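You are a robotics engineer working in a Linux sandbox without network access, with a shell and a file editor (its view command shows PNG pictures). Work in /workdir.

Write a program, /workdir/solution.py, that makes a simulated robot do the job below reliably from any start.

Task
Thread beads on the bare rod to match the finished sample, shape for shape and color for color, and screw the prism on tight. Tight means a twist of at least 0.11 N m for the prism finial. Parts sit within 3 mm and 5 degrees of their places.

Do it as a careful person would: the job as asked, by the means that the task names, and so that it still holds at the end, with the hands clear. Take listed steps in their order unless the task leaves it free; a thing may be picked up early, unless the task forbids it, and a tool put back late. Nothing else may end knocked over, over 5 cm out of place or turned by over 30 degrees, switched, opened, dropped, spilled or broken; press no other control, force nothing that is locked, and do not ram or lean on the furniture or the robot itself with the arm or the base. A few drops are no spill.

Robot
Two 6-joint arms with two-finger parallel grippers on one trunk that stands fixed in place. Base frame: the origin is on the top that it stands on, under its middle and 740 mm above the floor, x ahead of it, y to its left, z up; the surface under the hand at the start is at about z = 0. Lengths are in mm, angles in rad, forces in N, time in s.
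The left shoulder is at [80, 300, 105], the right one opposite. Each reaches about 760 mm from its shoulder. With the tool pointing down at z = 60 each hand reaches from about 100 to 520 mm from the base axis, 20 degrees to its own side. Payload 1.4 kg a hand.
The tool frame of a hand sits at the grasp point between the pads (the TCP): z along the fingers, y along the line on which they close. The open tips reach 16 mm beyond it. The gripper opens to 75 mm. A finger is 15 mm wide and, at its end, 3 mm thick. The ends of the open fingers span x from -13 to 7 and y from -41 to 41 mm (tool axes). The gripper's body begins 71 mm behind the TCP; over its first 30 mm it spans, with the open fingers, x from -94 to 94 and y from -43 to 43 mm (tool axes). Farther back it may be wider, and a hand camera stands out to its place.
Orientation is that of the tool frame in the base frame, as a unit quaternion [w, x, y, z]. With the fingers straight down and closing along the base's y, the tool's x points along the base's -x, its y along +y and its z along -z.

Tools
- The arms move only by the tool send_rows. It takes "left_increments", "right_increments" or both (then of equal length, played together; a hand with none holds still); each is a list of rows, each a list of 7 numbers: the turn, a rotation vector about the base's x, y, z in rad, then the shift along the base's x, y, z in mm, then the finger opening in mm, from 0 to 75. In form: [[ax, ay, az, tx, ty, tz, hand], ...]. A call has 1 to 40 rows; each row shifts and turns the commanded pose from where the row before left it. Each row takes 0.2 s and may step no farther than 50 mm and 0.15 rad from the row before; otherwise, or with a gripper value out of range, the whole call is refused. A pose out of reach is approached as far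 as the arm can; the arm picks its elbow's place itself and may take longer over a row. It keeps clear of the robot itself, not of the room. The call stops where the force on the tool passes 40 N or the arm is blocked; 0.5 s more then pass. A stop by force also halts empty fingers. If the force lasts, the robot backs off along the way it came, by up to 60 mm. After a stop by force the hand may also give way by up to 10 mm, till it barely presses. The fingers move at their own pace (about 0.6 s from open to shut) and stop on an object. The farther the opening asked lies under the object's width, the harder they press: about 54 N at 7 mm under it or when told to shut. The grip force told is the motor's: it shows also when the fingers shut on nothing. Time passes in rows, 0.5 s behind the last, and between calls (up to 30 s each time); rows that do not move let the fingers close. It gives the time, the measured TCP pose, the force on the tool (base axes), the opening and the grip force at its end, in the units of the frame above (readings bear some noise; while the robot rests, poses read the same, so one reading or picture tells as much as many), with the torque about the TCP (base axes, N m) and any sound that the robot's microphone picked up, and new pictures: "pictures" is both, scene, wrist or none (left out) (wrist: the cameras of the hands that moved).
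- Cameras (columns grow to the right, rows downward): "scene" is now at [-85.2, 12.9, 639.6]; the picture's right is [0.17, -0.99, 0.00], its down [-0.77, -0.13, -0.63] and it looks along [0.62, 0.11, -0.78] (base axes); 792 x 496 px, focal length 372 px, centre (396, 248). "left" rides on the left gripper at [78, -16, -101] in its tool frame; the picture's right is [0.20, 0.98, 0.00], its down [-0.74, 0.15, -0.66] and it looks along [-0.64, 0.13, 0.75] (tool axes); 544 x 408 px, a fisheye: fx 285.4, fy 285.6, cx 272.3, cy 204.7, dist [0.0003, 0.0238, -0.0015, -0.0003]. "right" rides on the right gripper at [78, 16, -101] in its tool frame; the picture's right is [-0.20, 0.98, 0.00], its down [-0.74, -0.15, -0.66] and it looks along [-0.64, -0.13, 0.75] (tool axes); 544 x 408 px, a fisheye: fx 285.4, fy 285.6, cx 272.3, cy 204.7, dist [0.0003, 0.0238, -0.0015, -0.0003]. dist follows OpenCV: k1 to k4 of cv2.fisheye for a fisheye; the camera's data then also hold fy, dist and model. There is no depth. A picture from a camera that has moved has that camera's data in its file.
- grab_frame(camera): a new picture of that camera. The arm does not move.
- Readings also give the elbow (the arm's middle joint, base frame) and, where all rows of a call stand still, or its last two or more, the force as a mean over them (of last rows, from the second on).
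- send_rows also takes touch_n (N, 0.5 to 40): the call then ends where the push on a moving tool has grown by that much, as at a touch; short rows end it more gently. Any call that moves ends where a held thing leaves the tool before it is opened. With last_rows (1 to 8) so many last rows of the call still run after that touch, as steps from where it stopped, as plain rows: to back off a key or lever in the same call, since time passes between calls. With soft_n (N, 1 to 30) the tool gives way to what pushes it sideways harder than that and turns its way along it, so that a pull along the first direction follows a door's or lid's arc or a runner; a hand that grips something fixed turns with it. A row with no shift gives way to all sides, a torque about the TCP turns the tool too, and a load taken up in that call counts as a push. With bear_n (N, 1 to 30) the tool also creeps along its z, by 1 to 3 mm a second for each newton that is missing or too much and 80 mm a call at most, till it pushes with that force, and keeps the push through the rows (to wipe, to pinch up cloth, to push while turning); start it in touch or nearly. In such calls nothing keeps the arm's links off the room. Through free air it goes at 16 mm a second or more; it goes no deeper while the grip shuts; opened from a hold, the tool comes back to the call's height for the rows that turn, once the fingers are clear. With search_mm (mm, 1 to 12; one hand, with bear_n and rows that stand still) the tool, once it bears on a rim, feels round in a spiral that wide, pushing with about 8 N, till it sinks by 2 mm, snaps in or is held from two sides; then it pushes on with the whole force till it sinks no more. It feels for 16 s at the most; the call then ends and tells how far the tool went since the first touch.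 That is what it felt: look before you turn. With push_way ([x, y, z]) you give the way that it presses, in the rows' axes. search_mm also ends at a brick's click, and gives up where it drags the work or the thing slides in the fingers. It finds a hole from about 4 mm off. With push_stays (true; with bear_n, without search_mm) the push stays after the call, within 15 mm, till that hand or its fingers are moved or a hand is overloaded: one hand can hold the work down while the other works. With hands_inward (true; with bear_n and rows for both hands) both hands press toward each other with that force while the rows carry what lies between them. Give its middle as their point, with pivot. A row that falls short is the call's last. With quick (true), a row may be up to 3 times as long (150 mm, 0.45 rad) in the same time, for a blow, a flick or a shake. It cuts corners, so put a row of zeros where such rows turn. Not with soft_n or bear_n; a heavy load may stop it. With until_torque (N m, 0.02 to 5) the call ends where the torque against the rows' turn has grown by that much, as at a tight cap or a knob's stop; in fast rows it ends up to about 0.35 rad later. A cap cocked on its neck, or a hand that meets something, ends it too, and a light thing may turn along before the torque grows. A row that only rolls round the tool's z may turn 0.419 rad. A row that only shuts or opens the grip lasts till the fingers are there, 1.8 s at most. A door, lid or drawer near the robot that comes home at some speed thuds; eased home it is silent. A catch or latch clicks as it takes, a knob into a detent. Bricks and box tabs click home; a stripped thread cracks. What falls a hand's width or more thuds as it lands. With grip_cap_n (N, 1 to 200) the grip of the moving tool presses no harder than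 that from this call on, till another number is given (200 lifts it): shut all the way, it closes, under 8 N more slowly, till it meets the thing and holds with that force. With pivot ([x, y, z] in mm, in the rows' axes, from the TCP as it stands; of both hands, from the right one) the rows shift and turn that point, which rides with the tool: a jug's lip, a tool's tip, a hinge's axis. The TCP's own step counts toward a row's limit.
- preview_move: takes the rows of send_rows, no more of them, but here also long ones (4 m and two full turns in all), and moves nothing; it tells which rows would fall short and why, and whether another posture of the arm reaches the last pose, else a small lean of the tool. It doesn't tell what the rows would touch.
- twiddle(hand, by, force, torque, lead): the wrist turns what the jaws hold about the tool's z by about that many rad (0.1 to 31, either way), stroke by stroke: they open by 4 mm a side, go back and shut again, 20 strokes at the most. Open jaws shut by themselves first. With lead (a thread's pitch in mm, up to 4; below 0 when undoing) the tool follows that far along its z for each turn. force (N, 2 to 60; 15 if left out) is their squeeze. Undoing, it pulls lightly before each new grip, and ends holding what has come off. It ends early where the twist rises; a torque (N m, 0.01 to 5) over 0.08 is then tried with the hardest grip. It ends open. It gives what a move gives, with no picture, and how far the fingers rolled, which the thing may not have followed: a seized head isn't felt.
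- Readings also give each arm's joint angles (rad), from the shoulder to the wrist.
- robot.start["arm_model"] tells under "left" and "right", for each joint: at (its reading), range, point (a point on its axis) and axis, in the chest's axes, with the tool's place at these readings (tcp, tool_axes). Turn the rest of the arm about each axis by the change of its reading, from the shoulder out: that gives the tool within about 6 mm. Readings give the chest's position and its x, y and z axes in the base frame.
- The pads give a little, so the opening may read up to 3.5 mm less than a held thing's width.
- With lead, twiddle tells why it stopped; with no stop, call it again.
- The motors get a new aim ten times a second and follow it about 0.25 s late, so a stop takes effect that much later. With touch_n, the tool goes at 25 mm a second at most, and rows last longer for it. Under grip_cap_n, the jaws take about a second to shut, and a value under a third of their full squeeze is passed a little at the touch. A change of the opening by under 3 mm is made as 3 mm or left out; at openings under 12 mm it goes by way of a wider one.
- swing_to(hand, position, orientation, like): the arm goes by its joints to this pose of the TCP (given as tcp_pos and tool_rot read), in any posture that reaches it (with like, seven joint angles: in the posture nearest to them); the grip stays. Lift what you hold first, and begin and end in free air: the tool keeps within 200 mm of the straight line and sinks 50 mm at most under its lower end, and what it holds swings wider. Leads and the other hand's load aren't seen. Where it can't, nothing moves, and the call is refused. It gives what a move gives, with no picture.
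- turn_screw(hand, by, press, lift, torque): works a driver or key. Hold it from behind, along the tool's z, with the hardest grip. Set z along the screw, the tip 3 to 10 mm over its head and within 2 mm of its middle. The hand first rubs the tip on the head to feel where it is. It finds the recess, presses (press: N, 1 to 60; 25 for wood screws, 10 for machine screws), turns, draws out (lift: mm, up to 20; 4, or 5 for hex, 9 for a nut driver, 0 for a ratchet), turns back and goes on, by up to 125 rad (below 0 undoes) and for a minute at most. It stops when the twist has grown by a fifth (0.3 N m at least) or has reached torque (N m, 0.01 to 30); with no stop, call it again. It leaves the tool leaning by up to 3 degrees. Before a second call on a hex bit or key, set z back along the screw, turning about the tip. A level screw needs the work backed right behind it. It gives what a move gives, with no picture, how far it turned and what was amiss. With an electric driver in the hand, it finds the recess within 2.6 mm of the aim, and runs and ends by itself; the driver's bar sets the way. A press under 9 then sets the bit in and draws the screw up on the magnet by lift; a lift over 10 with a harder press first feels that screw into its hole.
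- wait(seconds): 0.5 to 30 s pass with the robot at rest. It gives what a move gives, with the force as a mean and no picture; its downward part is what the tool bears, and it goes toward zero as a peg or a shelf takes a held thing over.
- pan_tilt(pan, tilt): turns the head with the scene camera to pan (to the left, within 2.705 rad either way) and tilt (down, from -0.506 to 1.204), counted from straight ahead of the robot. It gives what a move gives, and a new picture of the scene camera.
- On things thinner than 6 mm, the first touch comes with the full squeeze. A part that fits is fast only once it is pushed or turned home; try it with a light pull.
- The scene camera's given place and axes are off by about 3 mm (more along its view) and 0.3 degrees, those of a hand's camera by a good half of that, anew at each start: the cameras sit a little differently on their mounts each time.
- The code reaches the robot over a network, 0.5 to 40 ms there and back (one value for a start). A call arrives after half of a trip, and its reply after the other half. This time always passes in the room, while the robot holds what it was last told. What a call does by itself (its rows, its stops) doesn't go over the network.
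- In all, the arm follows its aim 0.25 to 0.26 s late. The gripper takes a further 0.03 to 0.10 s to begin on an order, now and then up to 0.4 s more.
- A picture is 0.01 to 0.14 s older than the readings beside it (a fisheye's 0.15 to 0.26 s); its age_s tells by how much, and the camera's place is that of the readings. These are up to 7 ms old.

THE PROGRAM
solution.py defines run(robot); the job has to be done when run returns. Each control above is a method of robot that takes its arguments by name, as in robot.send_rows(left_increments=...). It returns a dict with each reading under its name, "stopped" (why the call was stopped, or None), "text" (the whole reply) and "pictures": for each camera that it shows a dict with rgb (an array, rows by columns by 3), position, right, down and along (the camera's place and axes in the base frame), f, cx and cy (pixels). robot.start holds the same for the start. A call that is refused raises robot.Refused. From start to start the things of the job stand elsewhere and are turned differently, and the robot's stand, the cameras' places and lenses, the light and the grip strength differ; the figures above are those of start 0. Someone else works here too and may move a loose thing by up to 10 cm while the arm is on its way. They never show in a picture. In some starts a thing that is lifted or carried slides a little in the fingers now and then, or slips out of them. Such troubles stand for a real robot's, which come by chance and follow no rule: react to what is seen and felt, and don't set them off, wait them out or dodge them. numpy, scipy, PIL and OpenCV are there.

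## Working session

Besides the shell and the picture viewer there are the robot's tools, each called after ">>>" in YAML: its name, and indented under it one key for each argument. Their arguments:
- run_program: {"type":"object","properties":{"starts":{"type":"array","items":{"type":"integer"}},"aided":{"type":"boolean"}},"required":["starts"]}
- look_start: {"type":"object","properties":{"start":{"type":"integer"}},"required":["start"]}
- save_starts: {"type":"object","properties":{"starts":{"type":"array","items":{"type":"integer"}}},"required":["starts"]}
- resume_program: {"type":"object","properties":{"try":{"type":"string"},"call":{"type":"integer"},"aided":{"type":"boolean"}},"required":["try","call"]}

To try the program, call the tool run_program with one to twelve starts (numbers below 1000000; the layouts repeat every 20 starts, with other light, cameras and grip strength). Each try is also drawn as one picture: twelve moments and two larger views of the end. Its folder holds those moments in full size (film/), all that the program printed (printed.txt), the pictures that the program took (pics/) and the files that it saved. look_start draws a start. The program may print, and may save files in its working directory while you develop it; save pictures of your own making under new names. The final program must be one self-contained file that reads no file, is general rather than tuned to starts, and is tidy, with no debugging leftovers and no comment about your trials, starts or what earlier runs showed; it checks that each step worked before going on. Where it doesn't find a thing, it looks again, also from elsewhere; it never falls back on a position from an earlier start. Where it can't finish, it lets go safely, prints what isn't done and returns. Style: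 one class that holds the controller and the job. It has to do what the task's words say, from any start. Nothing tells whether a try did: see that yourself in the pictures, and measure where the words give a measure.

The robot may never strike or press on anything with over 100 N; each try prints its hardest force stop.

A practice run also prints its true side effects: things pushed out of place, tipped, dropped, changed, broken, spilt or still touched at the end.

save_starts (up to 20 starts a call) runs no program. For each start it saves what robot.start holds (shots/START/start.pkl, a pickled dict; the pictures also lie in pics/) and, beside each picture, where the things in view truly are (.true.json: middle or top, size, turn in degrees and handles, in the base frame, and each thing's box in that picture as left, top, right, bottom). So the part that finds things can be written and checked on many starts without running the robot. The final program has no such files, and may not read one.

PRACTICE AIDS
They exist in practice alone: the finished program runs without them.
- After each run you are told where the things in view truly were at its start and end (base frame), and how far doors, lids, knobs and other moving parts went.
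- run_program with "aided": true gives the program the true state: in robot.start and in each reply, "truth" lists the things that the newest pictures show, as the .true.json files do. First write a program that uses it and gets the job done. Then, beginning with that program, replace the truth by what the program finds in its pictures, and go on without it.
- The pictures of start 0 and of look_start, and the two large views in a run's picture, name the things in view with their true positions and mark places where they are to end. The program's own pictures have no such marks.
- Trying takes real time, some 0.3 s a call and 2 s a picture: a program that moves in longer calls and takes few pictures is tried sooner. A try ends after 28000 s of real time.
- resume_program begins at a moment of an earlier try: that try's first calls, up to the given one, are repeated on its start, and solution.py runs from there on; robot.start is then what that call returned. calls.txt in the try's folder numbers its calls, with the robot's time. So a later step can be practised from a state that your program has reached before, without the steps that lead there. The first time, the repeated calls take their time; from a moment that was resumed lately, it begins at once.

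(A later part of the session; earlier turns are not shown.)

```bash
cd /workdir && sed -n 300,560p src/g_handling.py
```

```text
            if norm(end[:2]) < 3.5 and end[2] < (-2.5 if prism else -4.5):
                return tip
            self.glide(arm, *pose_on_rod(load, heading, tip, HOVER), 5)
            caught = self.settle(arm, *pose_on_rod(load, heading, tip, HOVER), 3, 2) > HOVER
            if caught and norm(end[:2]) < 3.5:
                arm.lead *= 0.3
                self.glide(arm, *pose_on_rod(load, heading, tip, -10), 3)
                return tip
        raise RuntimeError(f"{name_of(load.thing)} would not go on the rod")

    def shows_on_rod(self, view, piece):
        if piece.kind == "prism":
            return fit_nut(view, piece.p + 3 * UP).match > 0.35
        base, cue = piece.p - length_of(piece) / 2 * UP, piece.colour if piece.colour in HUES else None
        found = fit_threaded_bead(view, cue, base, piece.shape, 5)
        piece.R = found.R
        return found.match > 0.4 and colour_at([view], found.p) == piece.colour

    def confirm(self, arm, piece):
        """Counts a piece as mounted if it shows on top of the stack from the side."""
        piece.p = self.rod.p * LEVEL + (self.stack_top() + length_of(piece) / 2) * UP
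        self.stack.append(piece)
        for arm in (self.other(arm), arm):
            q, eyes = self.vantages(arm, piece.p, (170, 380), (0, 35), 25, self.rod)
            cost = norm(eyes - piece.p) + eyes[:, 2]
            if len(q) and self.shows_on_rod(self.look_from(arm, q[np.argmin(cost)]), piece):
                return
        self.stack.pop()

    def thread(self, arm):
        """Brings the load to the rod, puts it on and lets go."""
        load, tip = arm.load, self.rod_tip()
        load.tries -= 1
        heading = self.rod_heading(arm, load)[0]
        self.travel(arm, solve(arm, *pose_on_rod(load, heading, tip, CLEAR)))
        self.settle(arm, *pose_on_rod(load, heading, tip, CLEAR), 3)
        self.measure_rod(self.look(arm), tip)
        try:
            self.glide(arm, *pose_on_rod(load, heading, tip, HOVER), 5)
            self.settle(arm, *pose_on_rod(load, heading, tip, HOVER), 3, 2)
            self.watch_from_side(arm)
            tip = self.slip_on(arm, heading, tip)
            if load.thing.kind == "bead":
                self.glide(arm, *pose_on_rod(load, heading, tip, max(-50, self.stack_top() + 2 - ROD_TOP)), 6)
            arm.load = None
            self.grip(arm, load.width + 22)
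        finally:
            self.glide(arm, *pose_on_rod(load, heading, tip, CLEAR), 15)
            if arm.load is None:
                self.confirm(arm, load.thing)

    def mount_next(self):
        """Puts the next bead, or after the last one the prism, on the rod."""
        count, reason = len(self.stack), "the next piece did not get onto the rod"
        for arm in self.arms:
            arm.failed = []
        for attempt in range(14):
            self.combed &= attempt % 7 > 0
            try:
                self.overview()
                arm = next((arm for arm in self.arms if arm.load), None) or self.take(self.approach())
                if arm.load.tries:
                    self.thread(arm)
                else:
                    self.put_down(arm)
            except self.troubles as trouble:
                reason = str(trouble)
                print(f"A setback: {reason}.")
            if len(self.stack) > count:
                return
        raise RuntimeError(reason)

    # ------------------------------------------------------------ screwing

    def plan_strokes(self, arm):
        """The merit, the lean and the falling headings of this arm's longest free stroke round the prism, or None."""
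        room, plans = self.room(arm, self.rod, parked=True), []
        headings = bearing(self.rod.p - arm.base) - np.arange(-90, 91, 10) * DEG
        for lean in np.arange(45, 81, 5) * DEG:
            p, R = pose_on_prism(self.stack[-1].p, headings, lean)
            q = solve(arm, np.array([p, p - 55 * R[..., 2]]), R)
            free = (slack(arm, q) > 0.04) & (clearance(arm, q, room, 75) > 18) & (np.abs(q[..., 4]) < 1.15)
            for first, last in zip(*np.triu_indices(len(headings), 2)):
                if last - first < 12 and free[0, first:last + 1].all() and free[1, (first + last + 1) // 2]:
                    merit = last - first - 5 * abs(lean - 60 * DEG) - np.abs(q[0, [first, last], 4]).max()
                    plans.append(SimpleNamespace(arm=arm, merit=merit, lean=lean, headings=headings[first:last + 1],
                                                 postures=q[:, first:last + 1].reshape(-1, 6)))
        return max(plans, key=lambda plan: plan.merit, default=None)

    def plan_hold(self, strokes):
        """The best pose in which the other hand presses both fingertips on the foot, clear of the strokes, or None."""
        arm, uniform, count = self.other(strokes.arm), self.random.uniform, 6000
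        room = self.room(arm, foot_top=FOOT_TOP - 20)
        swept = arm_balls(strokes.arm, strokes.postures[::2], 75)
        room.balls = swept[:, :len(LINK_BALLS) + len(HAND_BALLS)].reshape(-1, 4)
        for opening in (60, 44, 28, 4):
            lean = uniform(0, 1.05, count)
            R = attitude(bearing(self.rod.p - arm.base) + self.random.normal(0, 0.9, count), lean)
            leeway = FOOT_HALF - 10 - np.abs(R[..., 1] @ self.rod.R) * opening / 2
            spots = np.sin(uniform(-np.pi, np.pi, (count, 3))) * leeway * LEVEL @ self.rod.R.T
            p = self.rod.p + spots - R @ TIP_CORNERS[0]
            above, merit = self.over_table(arm, p, R, room, opening)
            best = np.argmax(merit - norm(spots) / 15 - 2 * lean)
            if merit[best] > -np.inf:
                return SimpleNamespace(arm=arm, p=p[best], R=R[best], above=above[best], opening=opening)
        return None

    def bear_down(self, arm, q, forces):
        self.send(arm, [pressing(arm, q, -force * UP) for force in forces])

    def hold_foot(self, hold):
        """Presses on the foot, which would otherwise turn along before the prism is tight."""
        arm = hold.arm
        arm.opening = float(hold.opening)
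        self.travel(arm, hold.above)
        self.glide(arm, hold.p + 8 * UP, hold.R, 10)
        self.settle(arm, hold.p + 8 * UP, hold.R, 1.5, 3)
        self.bear_down(arm, solve(arm, hold.p, hold.R), np.linspace(0, HOLDING_FORCE, 16))
        if norm(arm.p - hold.p + 7 * UP) > 18:
            raise RuntimeError("the fingertips did not come to rest on the foot")

    def twist(self, arm, readings=1):
        """The torque on the hand about the rod's axis."""
        twists = [self.reply[arm.side + "_wrist_torque"][2]]
        for _ in range(readings - 1):
            self.read(self.robot.wait(seconds=0.5))
            twists.append(self.reply[arm.side + "_wrist_torque"][2])
        return np.mean(twists)

    def tight(self):
        """Whether the lasting twist has reached its aim, or has long stayed over what is needed."""
        return np.mean(self.twists[-2:]) > AIMED_TWIST or min(self.twists[-5:]) > TIGHT_TWIST

    def circle(self, arm, middles, headings, lean):
        postures = np.vstack([arm.q, solve(arm, *pose_on_prism(middles, headings, lean))])
        if not self.follow(arm, postures, 25):
            raise RuntimeError("the hand was stopped on its way round the prism")

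    def sight_prism(self, arm, middle):
        found = fit_nut(*self.look(arm), middle)
        if found.match < 0.3:
            raise RuntimeError("the prism does not show on the rod")
        return found.p

    def stroke(self, plan, middles, idle):
        """Grips the prism, turns it in small steps while feeling its twist, and lets go."""
        arm, headings = plan.arm, plan.headings
        self.grip(arm, 0)
        if not 24 < arm.width < 38:
            raise RuntimeError("the fingers did not get hold of the prism")
        done, last = 0.0, len(headings) - 1
        while done < last and not self.tight():
            steps = np.linspace(done, min(last, done + (0.7 if max(self.twists[-2:]) > SEATING_TWIST else 2.8)), 4)[1:]
            way, done = interpolate(steps, np.arange(last + 1), np.c_[middles, headings, idle]), steps[-1]
            self.circle(arm, way[:, :3], way[:, 3], plan.lean)
            self.twists.append(self.twist(arm) - way[-1, 4])
            if self.twists[-1] > SEATING_TWIST:
                self.read(self.robot.wait(seconds=2.5))
                self.twists[-1] = self.twist(arm, 4) - way[-1, 4]
        self.grip(arm, 70)

    def turn_prism(self, plan):
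        """Turns the prism clockwise, stroke by stroke, till the twist shows that it is tight."""
        arm, lean, headings = plan.arm, plan.lean, plan.headings
        half, middles, idle = len(headings) // 2, np.tile(self.stack[-1].p + 4 * UP, (len(headings), 1)), []
        p, R = pose_on_prism(middles[half], headings[half], lean)
        arm.opening = 70.0
        self.travel(arm, solve(arm, p - 55 * R[:, 2], R))
        try:
            self.glide(arm, p, R, 10)
            self.circle(arm, middles[half::-1], headings[half::-1], lean)
            for i, heading in enumerate(headings):
                self.circle(arm, middles[i], heading, lean)
                idle.append(self.twist(arm, 3))
                middles[i:] = self.sight_prism(arm, middles[i])
            idle = np.polyval(np.polyfit(headings[1:], idle[1:], 1), headings)
            middles = np.vander(headings, 3) @ np.polyfit(headings, middles, 2)
            for _ in range(int(9 * 2 * np.pi / np.ptp(headings))):
                self.circle(arm, middles[::-1], headings[::-1], lean)
                middles += self.sight_prism(arm, middles[0]) - middles[0]
                self.settle(arm, *pose_on_prism(middles[0], headings[0], lean), 1.2, 3)
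                self.stroke(plan, middles, idle)
                if self.tight():
                    return
            raise RuntimeError("the prism does not get tight")
        finally:
            self.grip(arm, 70)
            here = np.argmin(np.abs(wrap(headings - bearing(arm.R[:, 2]))))
            way = np.linspace(here, half, abs(half - here) + 1).astype(int)
            self.circle(arm, middles[way], headings[way], lean)
            self.glide(arm, p - 55 * R[:, 2], R, 10)

    def screw(self):
        """Screws the prism tight with one hand while the other holds the foot."""
        self.overview()
        self.stack[-1].p[:2] = self.rod.p[:2]
        plans = [(plan, self.plan_hold(plan)) for plan in map(self.plan_strokes, self.arms) if plan]
        plans = [(plan, hold) for plan, hold in plans if hold]
        if not plans:
            raise RuntimeError("the hands have no room to hold the foot and turn the prism")
        plan, hold = max(plans, key=lambda pair: pair[0].merit + pair[1].opening / 10)
        try:
            self.hold_foot(hold)
            self.turn_prism(plan)
        finally:
            if norm(hold.arm.p - hold.p) < LIFT / 2:
                self.bear_down(hold.arm, hold.arm.q, np.linspace(HOLDING_FORCE, 0, 12))
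                self.glide(hold.arm, *raised(hold.p, hold.R, LIFT), 10)

    # ------------------------------------------------------------ the whole job

    def persist(self, attempts, step, *arguments):
        """Takes a step again after a setback, so many times in all."""
        for _ in range(attempts - 1):
            try:
                return step(*arguments)
            except self.troubles as trouble:
                print(f"A setback: {trouble}.")
        return step(*arguments)

    def leave(self):
        """Puts down what is still held and takes the hands away."""
        for arm in sorted(self.arms, key=lambda arm: arm.load is not None):
            try:
                if arm.load is not None:
                    self.put_down(arm)
                self.park(arm)
            except self.troubles as trouble:
                print(f"The {arm.side} hand is not clear: {trouble}.")

    def run(self):
        try:
            self.study()
            for _ in range(len(self.pattern) + 1):
                self.mount_next()
            self.persist(4, self.screw)
            print("Done: the beads match the sample and the prism is screwed on tight.")
        except self.troubles as trouble:
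            missing = [name_of(bead) for bead in self.pattern[len(self.stack):]] if self.pattern else ["the beads"]
            missing.append("the prism" if len(self.stack) <= len(self.pattern) else "tightening the prism")
            print(f"Stopped, because {trouble}. Not done: {', '.join(missing)}.")
        finally:
            self.leave()


def run(robot):
    BeadThreader(robot).run()
```

```bash
cd /workdir && cat src/b_outline.py src/c_paths.py
```

```text
# ---------------------------------------------------------------- the things and their outlines in pictures

def lathe(profile, sides=32):
    """The vertices of a turned body with this profile of (radius, z)."""
    radius, z = np.array(profile, float).T
    return apply(yawed(np.arange(sides) * 2 * np.pi / sides)[:, None], np.c_[radius, 0 * z, z]).reshape(-1, 3)


def bead_shape(half, sides=32, tilts=(90,)):
    """A bead from half its profile; besides upright, it can rest with its hole at these tilts in degrees."""
    return SimpleNamespace(vertices=lathe(half + [(r, -z) for r, z in half], sides), sides=sides,
                           tilts=np.r_[0, tilts] * DEG, height=2 * half[-1][1])


SHAPES = {
    "flat": bead_shape([(17.6, 4.6), (16.5, 5.9), (13.4, 7)]),
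    "round": bead_shape([(np.sqrt(15.55 ** 2 - z * z), z) for z in (0, 3, 5.8, 8.4, 10.7, 12.6, 14)],
                        tilts=range(33, 91)),
    "faceted": bead_shape([(16.15, 4.5), (8.7, 13)], 8, (51, 90)),
    "cube": bead_shape([(15.3, 9.7), (10, 11)], 4),
    "barrel": bead_shape([(12.15, 0), (11.8, 4.5), (10.85, 9), (9.4, 13)]),
}
HUES = {"amber": 27, "brass": 43, "green": 140, "blue": 221, "violet": 265, "pink": 342}
FOOT_HALF, FOOT_TOP, SEAT, ROD_TOP, SAMPLE_TOP, PRISM_HALF, PRISM_RADIUS = 55, 31, 36, 263.5, 316, 30, 17
BEDDING = 0.2
FOOT_FACE = lathe([(FOOT_HALF * np.sqrt(2), 0)], 4) @ yawed(np.pi / 4)
NUT = lathe([(10.5, -30), (10.5, -26.5), (8.6, -15)])
NUT_MIDDLE = -22
LIT_RIM = lathe([(17.1, 5.2)])
GLASS = lathe([(8, -15), (16, -6), (16, 9), (0.5, 30)], 16)
FINGER_FACES = np.array([[0, -1, 0, 0], [0, 1, 0.25, 8.5], [1, 0, 0, 8.5], [0, 0, 1, 17], [0, 0, -1, 100],
                         [-0.66, 0, 0.75, 15], [-1, 0, 0, 75]])
OPPONENT = np.array([[1, 1, 1], [2, -1, -1], [0, np.sqrt(3), -np.sqrt(3)]], np.float32).T / 3


def make_view(picture):
    """A picture as lightness and two colour channels, rid of its colour cast, with its camera."""
    rgb = cv2.GaussianBlur(np.asarray(picture["rgb"], np.float32), (0, 0), 0.7)
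    pixels = rgb[::4, ::4].reshape(-1, 3)
    grey = pixels[(np.ptp(pixels, axis=1) < 0.25 * pixels.max(1)) & (pixels.min(1) > 35) & (pixels.max(1) < 240)]
    cast = np.median(grey / grey.mean(1, keepdims=True), axis=0) if len(grey) else 1
    p, R = picture_pose(picture)
    angles, radii = np.linspace(0, np.pi, 1000), None
    if "dist" in picture:
        radii = angles * np.polyval([*picture["dist"][::-1], 1], np.minimum(angles, 1.4) ** 2)
    return SimpleNamespace(image=(rgb / cast) @ OPPONENT, p=p, R=R, angles=angles, radii=radii, jaws=[],
                           f=np.array([picture["f"], picture.get("fy", picture["f"])]),
                           centre=np.array([picture["cx"], picture["cy"]]))


def project(view, points):
    local = ((points - view.p)[..., None, :] @ view.R)[..., 0, :]
    if view.radii is None:
        return local[..., :2] / np.maximum(local[..., 2:], 1) * view.f + view.centre
    radius = np.interp(np.arctan2(norm(local[..., :2]), local[..., 2]), view.angles, view.radii)
    return unit(local[..., :2]) * radius[..., None] * view.f + view.centre


def ray(view, pixel):
    flat = (pixel - view.centre) / view.f
    angle = np.arctan(norm(flat)) if view.radii is None else np.interp(norm(flat), view.radii, view.angles)
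    return view.R @ np.r_[unit(flat) * np.sin(angle), np.cos(angle)]


def in_frame(view, points, border=8):
    pixels = project(view, points)
    return ((pixels > border) & (pixels < np.array(view.image.shape[1::-1]) - border)).all(-1)


def sample(view, pixels):
    grid = np.float32(pixels).reshape(-1, pixels.shape[-2], 2)
    return cv2.remap(view.image, grid, None, cv2.INTER_LINEAR, borderMode=cv2.BORDER_REPLICATE).reshape(
        *pixels.shape[:-1], 3)


def outline(view, vertices, count=64):
    """Points on the edge that a convex body shows to the camera, their pixels and the outward normals there."""
    pixels = project(view, vertices)
    ring = cv2.convexHull(np.float32(pixels), returnPoints=False)[:, 0]
    ring = np.r_[ring, ring[0]]
    along = np.r_[0, np.cumsum(norm(np.diff(pixels[ring], axis=0)))]
    points = interpolate((np.arange(count) + [[0.5], [0.51]]) * along[-1] / count, along, vertices[ring])
    here, ahead = project(view, points)
    return points[0], here, unit(ahead - here) @ [[0, -1], [1, 0]]


def behind_fingers(view, points):
    covered = np.zeros(len(points), bool)
    for p, R in view.jaws:
        near, far = (((x - p) @ R) @ FINGER_FACES[:, :3].T - FINGER_FACES[:, 3] for x in (points, view.p))
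        crossing = near / (near - far + 1e-9)
        covered |= (np.where(near > 0, np.where(far > 0, 1, crossing), 0).max(1)
                    < np.where(far > 0, np.where(near > 0, 0, crossing), 1).min(1))
    return covered


def contrast(view, colour, pixels, normals):
    """How much these pixels look like the edge of a thing of this colour."""
    step = sample(view, pixels - normals) - sample(view, pixels + normals)
    if colour in HUES:
        return step @ np.float32([0, np.cos(HUES[colour] * DEG), np.sin(HUES[colour] * DEG)])
    return {"white": step[..., 0], "black": -step[..., 0]}.get(colour, norm(step))


def best_shift(view, traces, reach):
    """The shift in pixels that lays outlines on the strongest edges."""
    steps = np.arange(-np.ceil(reach), np.ceil(reach) + 1)
    shifts = np.stack(combinations(steps, steps), -1)
    strength = sum(np.log1p(np.maximum(contrast(view, colour, pixels + shifts[:, None], normals), 0) / 3).sum(1)
                   for colour, _, pixels, normals in traces)
    return shifts[np.argmax(strength * (1 - 0.05 * (norm(shifts) / (reach + 1)) ** 2))]


def find_edges(view, colour, pixels, normals):
    """For each pixel: how far along its normal the nearest edge lies, and how much to trust that."""
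    offsets = np.arange(-3, 3.1, 0.5)
    profile = contrast(view, colour, pixels[:, None] + offsets[:, None] * normals[:, None], normals[:, None])
    peak = np.clip(np.argmax(profile * np.exp(-offsets ** 2 / 18), axis=1), 2, len(offsets) - 3)
    before, top, after = (profile[np.arange(len(peak)), peak + k] for k in (-2, 0, 2))
    between = np.clip((after - before) / np.maximum(2 * (2 * top - before - after), 1e-3), -1, 1)
    return offsets[peak] + between, np.clip((top - 1.5) / max(3, 0.4 * np.median(top)), 0, 1)


def fit(views, parts, p, R, spread, reach=0.0, span=np.inf):
    """Moves a body of convex (vertices, colour) parts till its outline lies on the edges in the views.

    spread is the doubt in its shift and turn, reach how far off it is sought, and span how far from its middle
    the outline counts. The result's match runs from 0 to 1; its score tells like shapes apart.
    """
    change, spread = np.zeros(7), np.r_[spread, 0.4] + 1e-4
    for stage in range(0 if reach else 1, 6):
        at, axes, rows = p + change[:3], turn(change[3:6]) @ R, []
        for view in views:
            traces = []
            for vertices, colour in parts:
                trace = outline(view, at + vertices @ axes.T)
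                kept = ~behind_fingers(view, trace[0]) & (np.abs((trace[0] - at) @ axes[:, 2]) < span)
                traces.append((colour, *(x[kept | (kept.sum() < 8)] for x in trace)))
            shift = None if stage else best_shift(view, traces, min(40, reach * view.f[0] / norm(at - view.p)))
            for colour, points, pixels, normals in traces:
                if stage:
                    miss, trust = find_edges(view, colour, pixels + change[6] * normals, normals)
                else:
                    miss, trust = normals @ shift, np.ones(len(normals))
                slope = ((project(view, points + 0.1 * np.eye(3)[:, None]) - pixels) * normals).sum(-1).T / 0.1
                rows.append(np.c_[slope, np.cross(points - at, slope), np.ones(len(miss)), miss, trust])
        rows = np.vstack(rows)
        J, miss, trust = rows[:, :7], rows[:, 7], rows[:, 8]
        weight = 2 * trust / (1 + (miss / (np.inf, 2, 1, 0.6, 0.6, 0.6)[stage]) ** 2)
        step = np.linalg.solve(J.T * weight @ J + np.diag(spread ** -2), J.T @ (weight * miss) - change / spread ** 2)
        change, miss = change + step, miss - J @ step
    return SimpleNamespace(p=p + change[:3], R=turn(change[3:6]) @ R,
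                           match=np.mean(trust * np.exp(-miss ** 2)) * np.exp(-(change[6] / 1.5) ** 4),
                           score=np.mean(trust / (1 + (miss / 0.4) ** 2)) - 0.1 * change[6] ** 2)


# ---------------------------------------------------------------- keeping clear of things

# Balls (x, y, z, radius) in the tool's axes; a finger's y counts from its pad.
FINGER_BALLS = np.array([[2, 1.5, 10, 5.5], [1, 2.5, 0, 7], [-10, 2.5, -2, 7], [-2, 5, -18, 11], [-23, 5, -18, 11],
                         [-8, 9, -46, 18], [-48, 9, -46, 22], [-4, 4, -66, 14]])
HAND_BALLS = np.array([[-19, 22, -86, 30], [-19, -22, -86, 30], [-67, 22, -86, 30], [-67, -22, -86, 30],
                       [-80, 26, -68, 16], [-80, -26, -68, 16],
                       [-44, 0, -125, 36], [10, 0, -125, 18], [50, 0, -118, 18], [86, 0, -110, 20]])
# Each ball on the links: its place along the joints, how far it stands out along the fifth axis, its radius.
LINK_BALLS = np.array([[0.3, 0, 48], [1, 0, 55], [1.25, 0, 45], [1.5, 0, 45], [1.75, 0, 50], [2, 0, 68], [2.25, 0, 62],
                       [2.5, 0, 52], [2.75, 0, 52], [3, 0, 52], [4, 0, 56], [4, -72, 42]])
JOINT_LEVERS = np.array([400, 450, 350, 220, 170, 130])
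MARGIN = 22


def block(p, top, radius=0.0, yaw=0.0, half=(0.0, 0.0)):
    """An obstacle: an upright box with rounded sides that stands on the table."""
    return [p[0], p[1], yaw, *half, radius, top]


def in_batches(function, values, size):
    return np.concatenate([function(batch) for batch in np.array_split(values, 1 + len(values) // size)])


def block_gaps(points, blocks):
    x, y, yaw, half_x, half_y, radius, top = np.float32(blocks).reshape(-1, 7).T
    points = np.float32(points)
    dx, dy, over = points[..., :1] - x, points[..., 1:2] - y, points[..., 2:3] - top
    side = np.sqrt(np.maximum(np.abs(dx * np.cos(yaw) + dy * np.sin(yaw)) - half_x, 0) ** 2
                   + np.maximum(np.abs(dy * np.cos(yaw) - dx * np.sin(yaw)) - half_y, 0) ** 2) - radius
    return np.sqrt((np.maximum(side, 0) ** 2 + np.maximum(over, 0) ** 2).min(-1, initial=1e6))


def ball_gaps(balls, others):
    square = (balls[..., :3] ** 2).sum(-1)[..., None] + (others[..., :3] ** 2).sum(-1)[..., None, :]
    square = np.maximum(square - 2 * balls[..., :3] @ inverse(others[..., :3]), 0)
    return (np.sqrt(square) - others[..., None, :, 3]).min(-1, initial=1e3) - balls[..., 3]


def arm_balls(arm, q, width):
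    """Balls (x, y, z, radius) that cover the arm: links, hand, camera, fingers, and last what it holds."""
    points, R = true_chain(arm, q)
    finger = FINGER_BALLS + [0, width / 2, 0, 0]
    hand = HAND_BALLS + np.outer(HAND_BALLS[:, 0] > 30, [0, arm.eye[1], 0, 0])
    load = [] if arm.load is None else [[*arm.load.p, arm.load.size]]
    tool = np.vstack([hand, finger, finger * [1, -1, 1, 1], *load])
    links = np.maximum(1 - np.abs(LINK_BALLS[:, :1] - np.arange(7)), 0) @ points
    links += LINK_BALLS[:, 1:2] * (R @ yawed(-q[..., 5]))[..., None, :, 0]
    centres = np.concatenate([links, points[..., 6:, :] + tool[:, :3] @ inverse(R)], -2)
    return np.concatenate([centres, 0 * centres[..., :1] + np.r_[LINK_BALLS[:, 2], tool[:, 3]][:, None]], -1)


def clearance(arm, q, room, width=None, tips_down=False):
    """The least gap between the arm and the table, the room's blocks, the other arm and itself."""
    if q.size > 6 * 300:
        gaps = in_batches(lambda some: clearance(arm, some, room, width, tips_down), q.reshape(-1, 6), 200)
        return gaps.reshape(q.shape[:-1])
    balls = arm_balls(arm, q, arm.width if width is None else width)
    moving, hand = balls[..., 2:, :], balls[..., len(LINK_BALLS):, :]
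    above = balls[..., 2:len(LINK_BALLS) + len(HAND_BALLS) if tips_down else None, :]
    return np.min([(block_gaps(moving, room.blocks) - moving[..., 3]).min(-1), (above[..., 2] - above[..., 3]).min(-1),
                   ball_gaps(moving, room.balls).min(-1) - 8, ball_gaps(hand, balls[..., :6, :]).min(-1)], axis=0)


def joint_line(start, goal, step=12):
    return np.linspace(start, goal, 2 + int(norm((goal - start) * JOINT_LEVERS) / step))


def find_path(arm, goal, room, random):
    """Postures from the present one to the goal with free, straight lines between them; None if none are found."""
    ends = np.array([arm.q, goal])
    end_gaps, least_slack = clearance(arm, ends, room), min(0, *slack(arm, ends)) - 0.05
    if end_gaps[1] < -3 or slack(arm, goal) < -0.03:
        return None

    def advance(a, b):
        q = joint_line(a, b)
        needed = np.minimum(MARGIN, (end_gaps - 3 + 0.12 * norm((q[:, None] - ends) * JOINT_LEVERS)).min(1))
        free = (clearance(arm, q, room) >= needed) & (slack(arm, q) > least_slack)
        return b if free.all() else q[max(0, np.argmin(free) - 2)]

    def grow(tree, target):
        branch = tree[np.argmin(norm(([branch[-1] for branch in tree] - target) * JOINT_LEVERS))]
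        tree.append(branch + [advance(branch[-1], target)])
        return tree[-1][-1]

    trees = [[[arm.q]], [[goal]]]
    for attempt in range(800):
        detour = min(1, attempt / 20) * random.normal([0, -0.3, -0.2, -0.3, 0, 0], 0.5)
        target = ends.T @ random.dirichlet([0.5, 0.5]) + detour
        reached = grow(trees[attempt % 2], target if attempt else goal)
        if grow(trees[1 - attempt % 2], reached) is reached:
            break
    else:
        return None
    corners = trees[0][-1] + trees[1][-1][::-1]
    path, rest = [arm.q], [q for a, b in zip(corners, corners[1:]) for q in joint_line(a, b, 100)[1:]]
    while rest:
        far = next((i for i in range(len(rest))[::-1] if advance(path[-1], rest[i]) is rest[i]), 0)
        path, rest = path + [rest[far]], rest[far + 1:]
    return path


def hidden(eyes, points, room, short=25):
    """Whether something in the room stands between eye and point, the last stretch before the point aside."""
    way = eyes - points
    if way.size > 3 * 150:
        pairs = np.stack(np.broadcast_arrays(eyes, points), 1)
        return in_batches(lambda some: hidden(some[:, 0], some[:, 1], room, short), pairs, 100)
    steps = np.linspace(short, np.maximum(norm(way) - 35, short), 70, axis=-1)
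    line = points[..., None, :] + steps[..., None] * unit(way)[..., None, :]
    line = np.concatenate([line, 0 * line[..., :1]], -1)
    return ((block_gaps(line, room.blocks) < 2) | (ball_gaps(line, room.balls) < 0)).any(-1)
```

```bash
cd /workdir && cat src/d_finding.py; cat dev/load.py dev/z_dev.py dev/hooks.py dev/mk.sh dev/sights.py
```

```text
# ---------------------------------------------------------------- finding things

WORK_LOW, WORK_HIGH = np.array([-60, -600]), np.array([700, 600])
CLUTTER_TOP = 85
HOLE_POSES = (yawed(np.arange(0, 360, 3) * DEG) @ pitched(np.arange(0, 91, 3) * DEG)[:, None]).reshape(-1, 3, 3)


def table_grid(step, z):
    x, y = np.meshgrid(*(np.arange(a, b, step) for a, b in zip(WORK_LOW, WORK_HIGH)), indexing="ij")
    return np.stack([x, y, 0 * x + z], -1).astype(float)


CELLS = table_grid(5, 0)


def mat_lightness(view):
    grid = table_grid(10, 0)
    seen = in_frame(view, grid)
    return np.median(sample(view, project(view, grid))[seen][:, 0]) if seen.any() else 100.0


def peaks(values, threshold, apart, count):
    values = np.float32(values)
    rows, columns = np.nonzero((values > threshold) & (values >= cv2.dilate(values, np.ones((apart, apart)))))
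    return [(rows[i], columns[i]) for i in np.argsort(-values[rows, columns])[:count]]


def colour_masks(values):
    strength = norm(values[..., 1:])
    saturation = (strength > 7) * strength / (values[..., 0] + 1)
    off = np.abs(wrap(bearing(values[..., 1:])[..., None] - DEG * np.float32(list(HUES.values()))))
    hue = np.where(off.min(-1) < 25 * DEG, off.argmin(-1), -1)
    return {colour: (hue == i) & (saturation > (0.12 if colour == "pink" else 0.18)) for i, colour in enumerate(HUES)}


def colour_blobs(view, known=()):
    """Colour, line of sight and angular width of each compact patch of a bead's or the nut's colour."""
    masks = colour_masks(view.image)
    brass = masks.pop("brass")
    masks["amber"] |= brass
    for colour, mask in masks.items():
        mask = np.uint8(mask)
        for thing in known:
            if thing.colour == colour and view.key in thing.fits:
                edge = outline(view, thing.p + SHAPES[thing.shape].vertices @ thing.R.T)[1]
                cv2.fillConvexPoly(mask, np.int32(np.round(edge)), 0)
        count, labels, stats, centres = cv2.connectedComponentsWithStats(
            cv2.morphologyEx(mask, cv2.MORPH_OPEN, np.ones((5, 5))))
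        for i in range(1, count):
            width, height, area = stats[i, 2:]
            if area > 0.3 * max(width, height) ** 2:
                nut = colour == "amber" and brass[labels == i].mean() > 0.6
                yield "brass" if nut else colour, ray(view, centres[i]), 2 * np.sqrt(area / np.pi) / view.f[0]


def landing(view, way, z):
    return view.p + way * (z - view.p[2]) / min(way[2], -1e-3)


def disc_spots(view):
    """Places on the table that are lighter or darker all round than their surroundings, as flat beads are."""
    grid = table_grid(2, 9)
    values = sample(view, project(view, grid))
    light, plain = np.log(5 + values[..., 0]), cv2.blur(np.float32(sum(colour_masks(values).values())), (9, 9)) < 0.4
    core, inner, outer = (np.array([np.roll(light, np.round(way * r / 2).astype(int), (0, 1))
                                    for way in yawed(np.arange(16) * np.pi / 8)[:, :2, 0]]) for r in (6, 14, 28))
    for colour, full in (("white", 0.3), ("black", -0.15)):
        score = np.clip(np.r_[core - outer, inner - outer] / full, -1, 1).mean(0) * (plain & in_frame(view, grid))
        for cell in peaks(cv2.blur(score, (5, 5)), 0.5, 21, 6):
            yield colour, grid[cell]


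def hole_depths(view, p, length):
    """For each way that the hole of a bead at p may run: how much darker than its rim the hole's mouth shows."""
    axes = HOLE_POSES[:, :, 2]
    facing = axes @ unit(view.p - p)
    mouths = p + np.sign(facing)[:, None] * axes * length / 2
    rings = mouths[:, None] + lathe([(1.5, 0), (5, 0)], 10) @ inverse(HOLE_POSES)
    light = np.log(5 + sample(view, project(view, rings))[..., 0])
    return np.minimum(np.percentile(light[:, 1::2], 15, axis=1) - light[:, ::2].mean(1), 1) * (np.abs(facing) > 0.35)


def shapes_of(colour):
    return list(SHAPES) if colour in HUES else ["flat"]


def rest_poses(shape, axis):
    """The poses in which a bead can rest with its hole near this axis."""
    model, tilt = SHAPES[shape], np.arctan2(norm(axis[:2]), abs(axis[2]))
    tilt = model.tilts[np.argmin(np.abs(model.tilts - tilt))]
    if tilt == 0:
        return yawed(np.arange(0, 2 * np.pi / model.sides, 0.27))
    return (yawed(bearing(axis)) @ pitched(tilt) @ yawed(np.pi / model.sides))[None]


def fit_loose_bead(view, colour, base, shape, axes, reach):
    """The best fit of a bead that rests on a point with its hole along one of these axes."""
    fits = []
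    for R in np.vstack([rest_poses(shape, axis) for axis in axes]):
        vertices, upright = SHAPES[shape].vertices, R[2, 2] > 0.99
        part = (vertices, colour) if colour != "white" else (LIT_RIM, colour) if upright else (vertices, None)
        doubt = 0.3 if upright else 0.02 if shape == "round" else 0.12
        fits.append(fit([view], [part], base + (vertices @ R[2]).max() * UP, R, [3, 3, 3, 0, 0, doubt], reach))
    return max(fits, key=lambda found: found.score)


def convincing(view, colour, shape, found):
    """Whether a fit is close enough for a new thing, given the depth of colour and the darkness inside it."""
    if shape == "prism":
        return found.match > 0.45
    edge = outline(view, found.p + SHAPES[shape].vertices @ found.R.T)[1]
    rings = sample(view, edge.mean(0) + np.multiply.outer([0.35, 0.55, 0.75, 1.6], edge - edge.mean(0)))
    inside = rings[:3] / (1 + np.median(rings[3, :, 0]))
    depth = np.percentile(norm(inside[..., 1:]), 75)
    if colour == "black":
        return depth < 0.2 and found.match > 0.15 + np.median(inside[..., 0])
    if colour == "white":
        return depth < 0.2 and found.match > 0.77
    return colour != "amber" or depth > 0.26


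def fit_threaded_bead(view, colour, base, shape, reach=3):
    """The best fit of a bead that sits on a rod, judged by its flanks alone."""
    model = SHAPES[shape]
    return max((fit([view], [(model.vertices, colour)], base + model.height / 2 * UP, R, [3, 3, 3, 0, 0, 0.3], reach,
                    model.height / 2 - 0.3) for R in rest_poses(shape, UP)), key=lambda found: found.score)


def fit_prism(view, nut, reach):
    """The best fit of a lying prism whose nut is near a place."""
    parts = [(NUT, "brass"), (GLASS, None)]
    return max((fit([view], parts, nut - NUT_MIDDLE * axes[:, 2], axes, [3, 3, 3, 0, 0, 0.2], reach)
                for axes in yawed(np.arange(0, 360, 15) * DEG) @ pitched(np.pi / 2)), key=lambda found: found.match)


def fit_nut(view, p):
    """The fit of an upright prism whose middle is near p, by its nut."""
    return fit([view], [(NUT, "brass")], p, np.eye(3), [4, 4, 3, 0, 0, 0], 7)


def rod_part(length):
    return lathe([(2.5, -length), (2.5, -1.2), (1.4, 0)], 16), "brass"


def find_feet(view):
    """The marble feet in a picture, each with whether it carries a bare rod or beads."""
    grid = table_grid(4, FOOT_TOP)
    marble = np.float32((sample(view, project(view, grid))[..., 0] > 1.25 * mat_lightness(view)) & in_frame(view, grid))
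    cover = 1.7 * cv2.blur(marble, (23, 23)) - 1.4 * cv2.blur(marble, (45, 45))
    feet = []
    for cell in peaks(cv2.blur(cover, (5, 5)), 0.3, 21, 10):
        foot = max((fit([view], [(FOOT_FACE, "white")], grid[cell], yawed(yaw), [20, 20, 0, 0, 0, 0.3], 22)
                    for yaw in np.arange(0, 90, 10) * DEG), key=lambda found: found.match)
        column = np.linspace(foot.p, foot.p * LEVEL + ROD_TOP * UP, 100)
        foot.bare = fit([view], [rod_part(220)], column[-1], foot.R, [3, 3, 0, 0.02, 0.02, 0], 6).match > 0.4
        foot.beaded = sum(mask.mean() > 0.04 for mask in colour_masks(sample(view, project(view, column))).values()) > 2
        if foot.match > 0.5:
            feet.append(foot)
    return sorted(feet, key=lambda foot: -foot.match)


def find_wall(view):
    """How far ahead the table meets the wall."""
    x, y = np.meshgrid(np.arange(500, 900, 2.0), np.arange(-600, 600, 4.0), indexing="ij")
    light = np.log(5 + sample(view, project(view, np.stack([x, y, 0 * x], -1)))[..., 0])
    steps = np.abs(np.median(light[6:] - light[:-6], axis=1))
    return x[np.argmax(np.minimum(steps, 0.13)) + 5, 0]


def mark_clutter(view, room, occupied):
    """Marks the table's cells on which something unknown shows; those behind the arms stay as they were."""
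    values = sample(view, project(view, CELLS))
    light = values[..., 0] / (1.0 + cv2.medianBlur(np.uint8(np.minimum(values[..., 0], 255)), 45))
    odd = (light < 0.6) | (light > 1.3) | (norm(values[..., 1:]) > 4 + 0.05 * values[..., 0])
    odd &= (cv2.blur(np.float32(odd), (3, 3)) > 0.4) & (CELLS[..., 0] > 72)
    known = SimpleNamespace(blocks=np.add(room.blocks, [0, 0, 0, 0, 0, 14, 10]), balls=room.balls[:0])
    odd[odd] = ~hidden(view.p, CELLS[odd], known, 0)
    height, radius = room.balls[:, 2:].T
    for cells, size in ((odd & ~occupied, radius + height / 20),
                        (~odd & occupied, radius * np.minimum(1, 0.45 + height / 600))):
        cells &= in_frame(view, CELLS)
        arms = SimpleNamespace(blocks=[], balls=np.c_[room.balls[:, :3], size])
        occupied[cells] ^= ~hidden(view.p, CELLS[cells], arms, 0)


def clutter_blocks(occupied):
    cells = CELLS[occupied][:, :2]
    tiles, blocks = cells // 60 @ [1, 100], []
    for tile in np.unique(tiles):
        if (tiles == tile).sum() > 3:
            centre, size, angle = cv2.minAreaRect(np.float32(cells[tiles == tile]))
            blocks.append(block(centre, CLUTTER_TOP, 4, angle * DEG, np.array(size) / 2))
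    return blocks


def colour_at(views, p):
    """The colour of the bead that sits at p on a rod, seen from the side."""
    votes, lights = dict.fromkeys(HUES, 0.0), []
    for view in views:
        front = p + 11 * unit((view.p - p) * LEVEL) @ yawed(np.linspace(-0.7, 0.7, 9))
        values = sample(view, project(view, front + np.multiply.outer([[-1], [0], [1]], UP)))
        lights.append(np.median(values[..., 0]) / np.median(view.image[:int(view.centre[1]), :, 0]))
        for colour, mask in colour_masks(values).items():
            votes[colour] += mask.mean() / len(views)
    colour = max(votes, key=votes.get)
    return colour if votes[colour] > 0.35 else "white" if np.mean(lights) > 0.65 else "black"


def centre_on_column(view, p):
    """Shifts a side view so that the coloured beads of a column at p fall on its axis."""
    across, offsets = unit(np.cross(UP, view.p - p)), np.arange(-35, 35.1, 0.5)
    points = p * LEVEL + np.outer(offsets, across) + np.arange(SEAT, ROD_TOP)[:, None, None] * UP
    masks = colour_masks(sample(view, project(view, points[in_frame(view, points).all(1)])))
    rows = np.vstack([mask for colour, mask in masks.items() if colour != "brass"])
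    rows = rows[(rows.sum(1) > 36) & (rows.sum(1) < 72)]
    if len(rows):
        view.p = view.p - np.median(rows @ offsets / rows.sum(1)) * across


def read_stack(views, p):
    """The beads on a finished rod from the bottom up, with how well each shape fits; none if they don't add up."""
    def facing(z):
        point = p * LEVEL + z * UP
        clear = [view for view in views if in_frame(view, point, 20) and not behind_fingers(view, point[None])[0]]
        return sorted(clear or views, key=lambda view: abs(unit(view.p - point)[2]))[:2]

    @lru_cache(maxsize=None)
    def best_from(z):
        if z > top - 10:
            return -2 * abs(z - top), []
        colour = colour_at(facing(z + 7.5), p * LEVEL + (z + 7.5) * UP)
        scores = {shape: np.mean([fit_threaded_bead(view, cue, p * LEVEL + z * UP, shape).score
                                  for view in facing(z + 12) for cue in (colour, None)]) for shape in shapes_of(colour)}
        options = []
        for shape, score in scores.items():
            if score > max(scores.values()) - 0.08:
                merit, above = best_from(z + SHAPES[shape].height)
                bead = SimpleNamespace(colour=colour, shape=shape, scores={**scores, shape: max(scores.values())})
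                options.append((merit + (score - 0.5) * SHAPES[shape].height, [bead] + above))
        return max(options, key=lambda option: option[0])

    top = SAMPLE_TOP - 2 * PRISM_HALF
    for view in views:
        centre_on_column(view, p)
    for view in facing(top):
        nut = fit_nut(view, p * LEVEL + (top + PRISM_HALF) * UP)
        view.p = view.p + (nut.match > 0.25) * (top + PRISM_HALF - nut.p[2]) * UP
    beads = best_from(SEAT)[1]
    height = SEAT + sum(SHAPES[bead.shape].height for bead in beads)
    return beads if abs(height - top) < 5 and min(bead.scores[bead.shape] for bead in beads) > 0.2 else []


import glob,pickle,json,sys,time,os
_s=''.join(open(_f).read() for _f in sorted(glob.glob('/workdir/src/[a-y]_*.py'))); open('/workdir/tmp/all.py','w').write(_s); exec(compile(_s,'/workdir/tmp/all.py','exec'))
np.set_printoptions(precision=2,suppress=True,linewidth=190)
def readpic(path):
    j=json.load(open(path+'.json')); j['rgb']=cv2.imread(path+'.png')[...,::-1].copy(); return j
def truth_of(s):
    T=[]
    for c in('scene','left','right'):
        j=json.load(open(f'/workdir/shots/{s}/pics/000_{c}.true.json'))
        for t in (j if isinstance(j,list) else j['things']):
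            if not any(t['name']==u['name'] and t['centre']==u['centre'] for u in T): T.append(t)
    return T
def to_bgr(view): return np.clip(view.image@np.linalg.inv(OPPONENT),0,255).astype(np.uint8)[...,::-1].copy()
def crop(view,p,half_mm=28,size=240,draw=(),text='',gain=1):
    c=project(view,p); h=half_mm*view.f[0]/norm(p-view.p); k=size/2/h
    im=cv2.warpAffine(to_bgr(view),np.float32([[k,0,size/2-k*c[0]],[0,k,size/2-k*c[1]]]),(size,size),flags=cv2.INTER_CUBIC)
    im=np.clip(im*float(gain),0,255).astype(np.uint8)
    for i,V in enumerate(draw):
        for u in outline(view,V,40)[1]: cv2.circle(im,tuple(np.round((u-c)*k+size/2).astype(int).tolist()),1,[(0,255,255),(0,0,255),(0,255,0),(255,255,0)][i%4],-1)
    for i,l in enumerate(text.split('\n')): cv2.putText(im,l,(2,12+13*i),0,.4,(255,255,255),1)
    return im
def sheet(ims,cols,path='/workdir/tmp/m.png'):
    ims=list(ims); ims+=[0*ims[0]]*(-len(ims)%cols); cv2.imwrite(path,np.vstack([np.hstack(ims[i:i+cols]) for i in range(0,len(ims),cols)]))
exec(open('/workdir/dev/cal.py').read())
def cal_arm(s,h):
    a=make_arm(pickle.load(open(f'/workdir/shots/{s}/start.pkl','rb')),h); e=np.array(CAL[s,h]); e[:6]*=a.signs
    e[6:9]-=np.cross([e[9],e[10],0],[0,0,64]); a.errors=e; return a
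def old_views(run,s):
    L=pickle.load(open(f'/workdir/runs/{run}/log.pkl','rb')); A={h:cal_arm(s,h) for h in('left','right')}
    files={h:sorted(glob.glob(f'/workdir/runs/{run}/pics/*_{h}.png')) for h in A}; idx={h:0 for h in A}; out={}
    for n,k,o in L:
        if 'left_tcp_pos' in o:
            for a in A.values():
                q=read_joints(a,o); a.play=np.clip(a.play-(q[0]-a.q[0]),-BACKLASH,BACKLASH); a.q=q
        for h in (o.get('pictures') or {}):
            if h in A:
                f=files[h][idx[h]][:-4]; idx[h]+=1
                v=make_view(readpic(f)); v.p,v.R=eye_pose(A[h],A[h].q,A[h].play); v.tools={g:true_pose(A[g],A[g].q,A[g].play) for g in A}; out[os.path.basename(f)]=v
    return out
def plane(v,o,ex,ey,r,k=10,step=5,gain=1):
    x,y=np.meshgrid(np.arange(r[0],r[1],1/k),np.arange(r[2],r[3],1/k))
    im=cv2.remap(to_bgr(v),np.float32(project(v,o+x[...,None]*ex+y[...,None]*ey)),None,cv2.INTER_CUBIC); im=np.clip(im*float(gain),0,255).astype(np.uint8)
    for a in range(r[0],r[1],step):
        for b in range(r[2],r[3],step): cv2.circle(im,(int((a-r[0])*k),int((b-r[2])*k)),2 if a%(2*step)==0==b%(2*step) else 1,(0,0,255) if a==0 or b==0 else (0,255,0),-1)
    return im
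def restore(path):
    d=pickle.load(open(path,'rb')); j=BeadThreader.__new__(BeadThreader); j.__dict__.update(d['state']); j.reply=d['reply']; j.T=d['truth']; views=[]
    for w,png in zip(d.get('views',[]),d.get('png',[])):
        v=make_view(dict(rgb=cv2.imdecode(png,1),position=[0,0,0],right=[1,0,0],down=[0,1,0],along=[0,0,1],f=1,cx=0,cy=0)); vars(v).update(w); views.append(v)
    return j,views
def looks(run): return sorted(glob.glob(f'/workdir/runs/{run}/st/*_look.pkl'))
def at(run,n): return restore([f for f in looks(run) if int(os.path.basename(f)[:4])<=n][-1])
COL={'onyx':'black','moonstone':'white','amethyst':'violet','lapis':'blue','amber':'amber','jade':'green','rose':'pink'}
def draw_room(j,v,im=None):
    im=to_bgr(v) if im is None else im
    for b in j.clutter:
        c=np.array([[1,1,0],[1,-1,0],[-1,-1,0],[-1,1,0]])*[b[3]+b[5],b[4]+b[5],0]@yawed(b[2]).T+[b[0],b[1],0]
        cv2.polylines(im,[project(v,c).round().astype(np.int32)],True,(0,0,255))
    for t in j.loose:
        for V in ([NUT,GLASS] if t.kind=='prism' else [SHAPES[t.shape].vertices]):
            for u in outline(v,V@t.R.T+t.p,16)[1]: cv2.circle(im,tuple(u.round().astype(int).tolist()),1,(0,255,255),-1)
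    return im
class Refused(Exception): pass


import pickle, time, os, traceback, copy
np.set_printoptions(precision=1, suppress=True, linewidth=170)
_OUT = open('out.txt', 'a')
def P(*a): print(*a, file=_OUT, flush=True)
class _Robot:
    def __init__(s, r): s.r, s.start, s.Refused, s.n, s.log, s.T = r, r.start, r.Refused, 0, [], {}; s.keep(r.start)
    def keep(s, o):
        seen = {}
        for t in o.get('truth') or []: seen.setdefault(t['name'], []).append(t)
        s.T.update(seen)
    def __getattr__(s, name):
        def call(**k):
            o = getattr(s.r, name)(**k); s.n += 1; s.keep(o)
            s.pics = {**s.__dict__.get('pics', {}), **(o.get('pictures') or {})}
            s.log.append((name, k, {a: (b if a != 'pictures' else list(b)) for a, b in o.items()}))
            ex = [l for l in o['text'].split('\n') if not l.startswith(('right_', 'left_', 'chest', 'head', 't:', 'left joints', 'right joints', 'taken', 'picture', 'waited', 'stops so far'))]
            if ex and name not in ('grab_frame', 'preview_move'): P(f'  [{s.n}] TEXT', ex)
            return o
        return call
def _state(j): return {k: v for k, v in j.__dict__.items() if k not in ('robot', 'reply', 'troubles')}
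def _wrap(name, before=None, after=None):
    f = getattr(BeadThreader, name, None)
    if f is None: return
    def g(j, *a, **k):
        if before: before(j, *a, **k)
        try: r = f(j, *a, **k)
        except RuntimeError as e:
            if not getattr(e, 'told', 0): e.told = 1; P(f'  [{j.robot.n}] !! {name}: {e}')
            raise
        if after: after(j, r, *a, **k)
        return r
    setattr(BeadThreader, name, g)
def _dump(j, tag, **extra):
    os.makedirs('st', exist_ok=True); pickle.dump(dict(state=_state(j), truth=j.robot.T, reply={k: v for k, v in j.reply.items() if k != 'pictures'}, **extra), open(f'st/{j.robot.n:04d}_{tag}.pkl', 'wb'))
def _looked(j, views, *c):
    _dump(j, 'look', views=[{k: v for k, v in vars(w).items() if k != 'image'} for w in views], png=[cv2.imencode('.png', j.robot.pics[w.camera.side]['rgb'])[1] for w in views])
_wrap('look', after=_looked)
def _surveyed(j, r, view):
    res = []
    for t in [j.rod, j.sample] + j.loose:
        for (k, dz), s in t.sights.items():
            if k == view.key: res.append(norm(unit(t.p + s.offset - view.p) @ view.R - s.way) * view.f[0])
    P(f'[{j.robot.n}] t={j.reply["t"]:.0f} survey {view.camera.side} eye {view.p.round()} n={len(res)} res {np.sort(res)[::-1][:3]} med {np.median(res) if res else 0:.2f} loose {len(j.loose)} former {len(j.former)}')
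_wrap('survey', after=_surveyed)
def _studied(j, r):
    P('pattern', [(b.colour, b.shape, round(float(np.diff(sorted(list(b.scores.values()) + [0])[-2:])[0]), 2)) for b in j.pattern])
    P('loose', [(t.colour, t.shape, t.p.round().tolist()[:2], t.faith) for t in j.loose]); _dump(j, 'mark')
_wrap('study', after=_studied)
exec(open('/workdir/dev/hooks.py').read())
def run(robot):
    r = _Robot(robot); t0 = time.time()
    try: main(r)
    except Exception: P(traceback.format_exc()); print(traceback.format_exc()[-600:])
    finally:
        pickle.dump(r.log, open('log.pkl', 'wb')); P('calls', r.n, 'real', round(time.time() - t0), 'cpu', round(time.process_time()))
exec(open('/workdir/dev/hooks_base.py').read())
def main(r): BeadThreader(r).run()
#!/bin/sh
# mk.sh dev | final
cd /workdir; cat src/[a-y]_*.py > solution.py
[ "$1" = final ] || cat dev/z_dev.py >> solution.py
python3 -m py_compile solution.py
exec(open('/workdir/dev/load.py').read())
def gather(run):
    L=pickle.load(open(f'/workdir/runs/{run}/log.pkl','rb')); T={}; Tt={}; hist={'left':[], 'right':[]}
    j0=restore(looks(run)[0])[0]; A={a.side:a for a in j0.arms}; t=0; prev={}
    for n,k,o in L:
        if 'left_tcp_pos' in o and n!='grab_frame':
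            t=o['t']
            for h in A:
                q=read_joints(A[h],o)
                if not hist[h] or np.abs(q-hist[h][-1]).max()>0.01: hist[h].append(q)
        if n=='grab_frame' and k['camera']!='scene': Tt[k['camera'],t]=o.get('truth') or []; prev[k['camera'],t]=hist[k['camera']][-2]
    seen={}
    for f in looks(run):
        st=pickle.load(open(f,'rb'))['state']
        for th in [st['rod'],st['sample']]+st['loose']:
            if th is None or (th.kind!='stand' and lying(th)): continue
            for (key,dz),s in th.sights.items():
                if key not in Tt: continue
                c=[x for x in Tt[key] if norm(np.array(x['centre'][:2])-th.p[:2])<25 and (x['centre'][2]>100 and 'bead' not in x['name'] and 'prism' not in x['name'] if th.kind=='stand' else x['centre'][2]<20)]
                if c: seen[key,c[0]['name'],tuple(c[0]['centre']),dz]=(key[0],key[1],s.state,s.way,np.r_[c[0]['centre'][:2],th.p[2]+dz],s.doubt,prev[key])
    return A,list(seen.values())
if __name__=='__main__':
    for run in sys.argv[1:]: pickle.dump(gather(run),open(f'/workdir/tmp/s_{run}.pkl','wb'))
```

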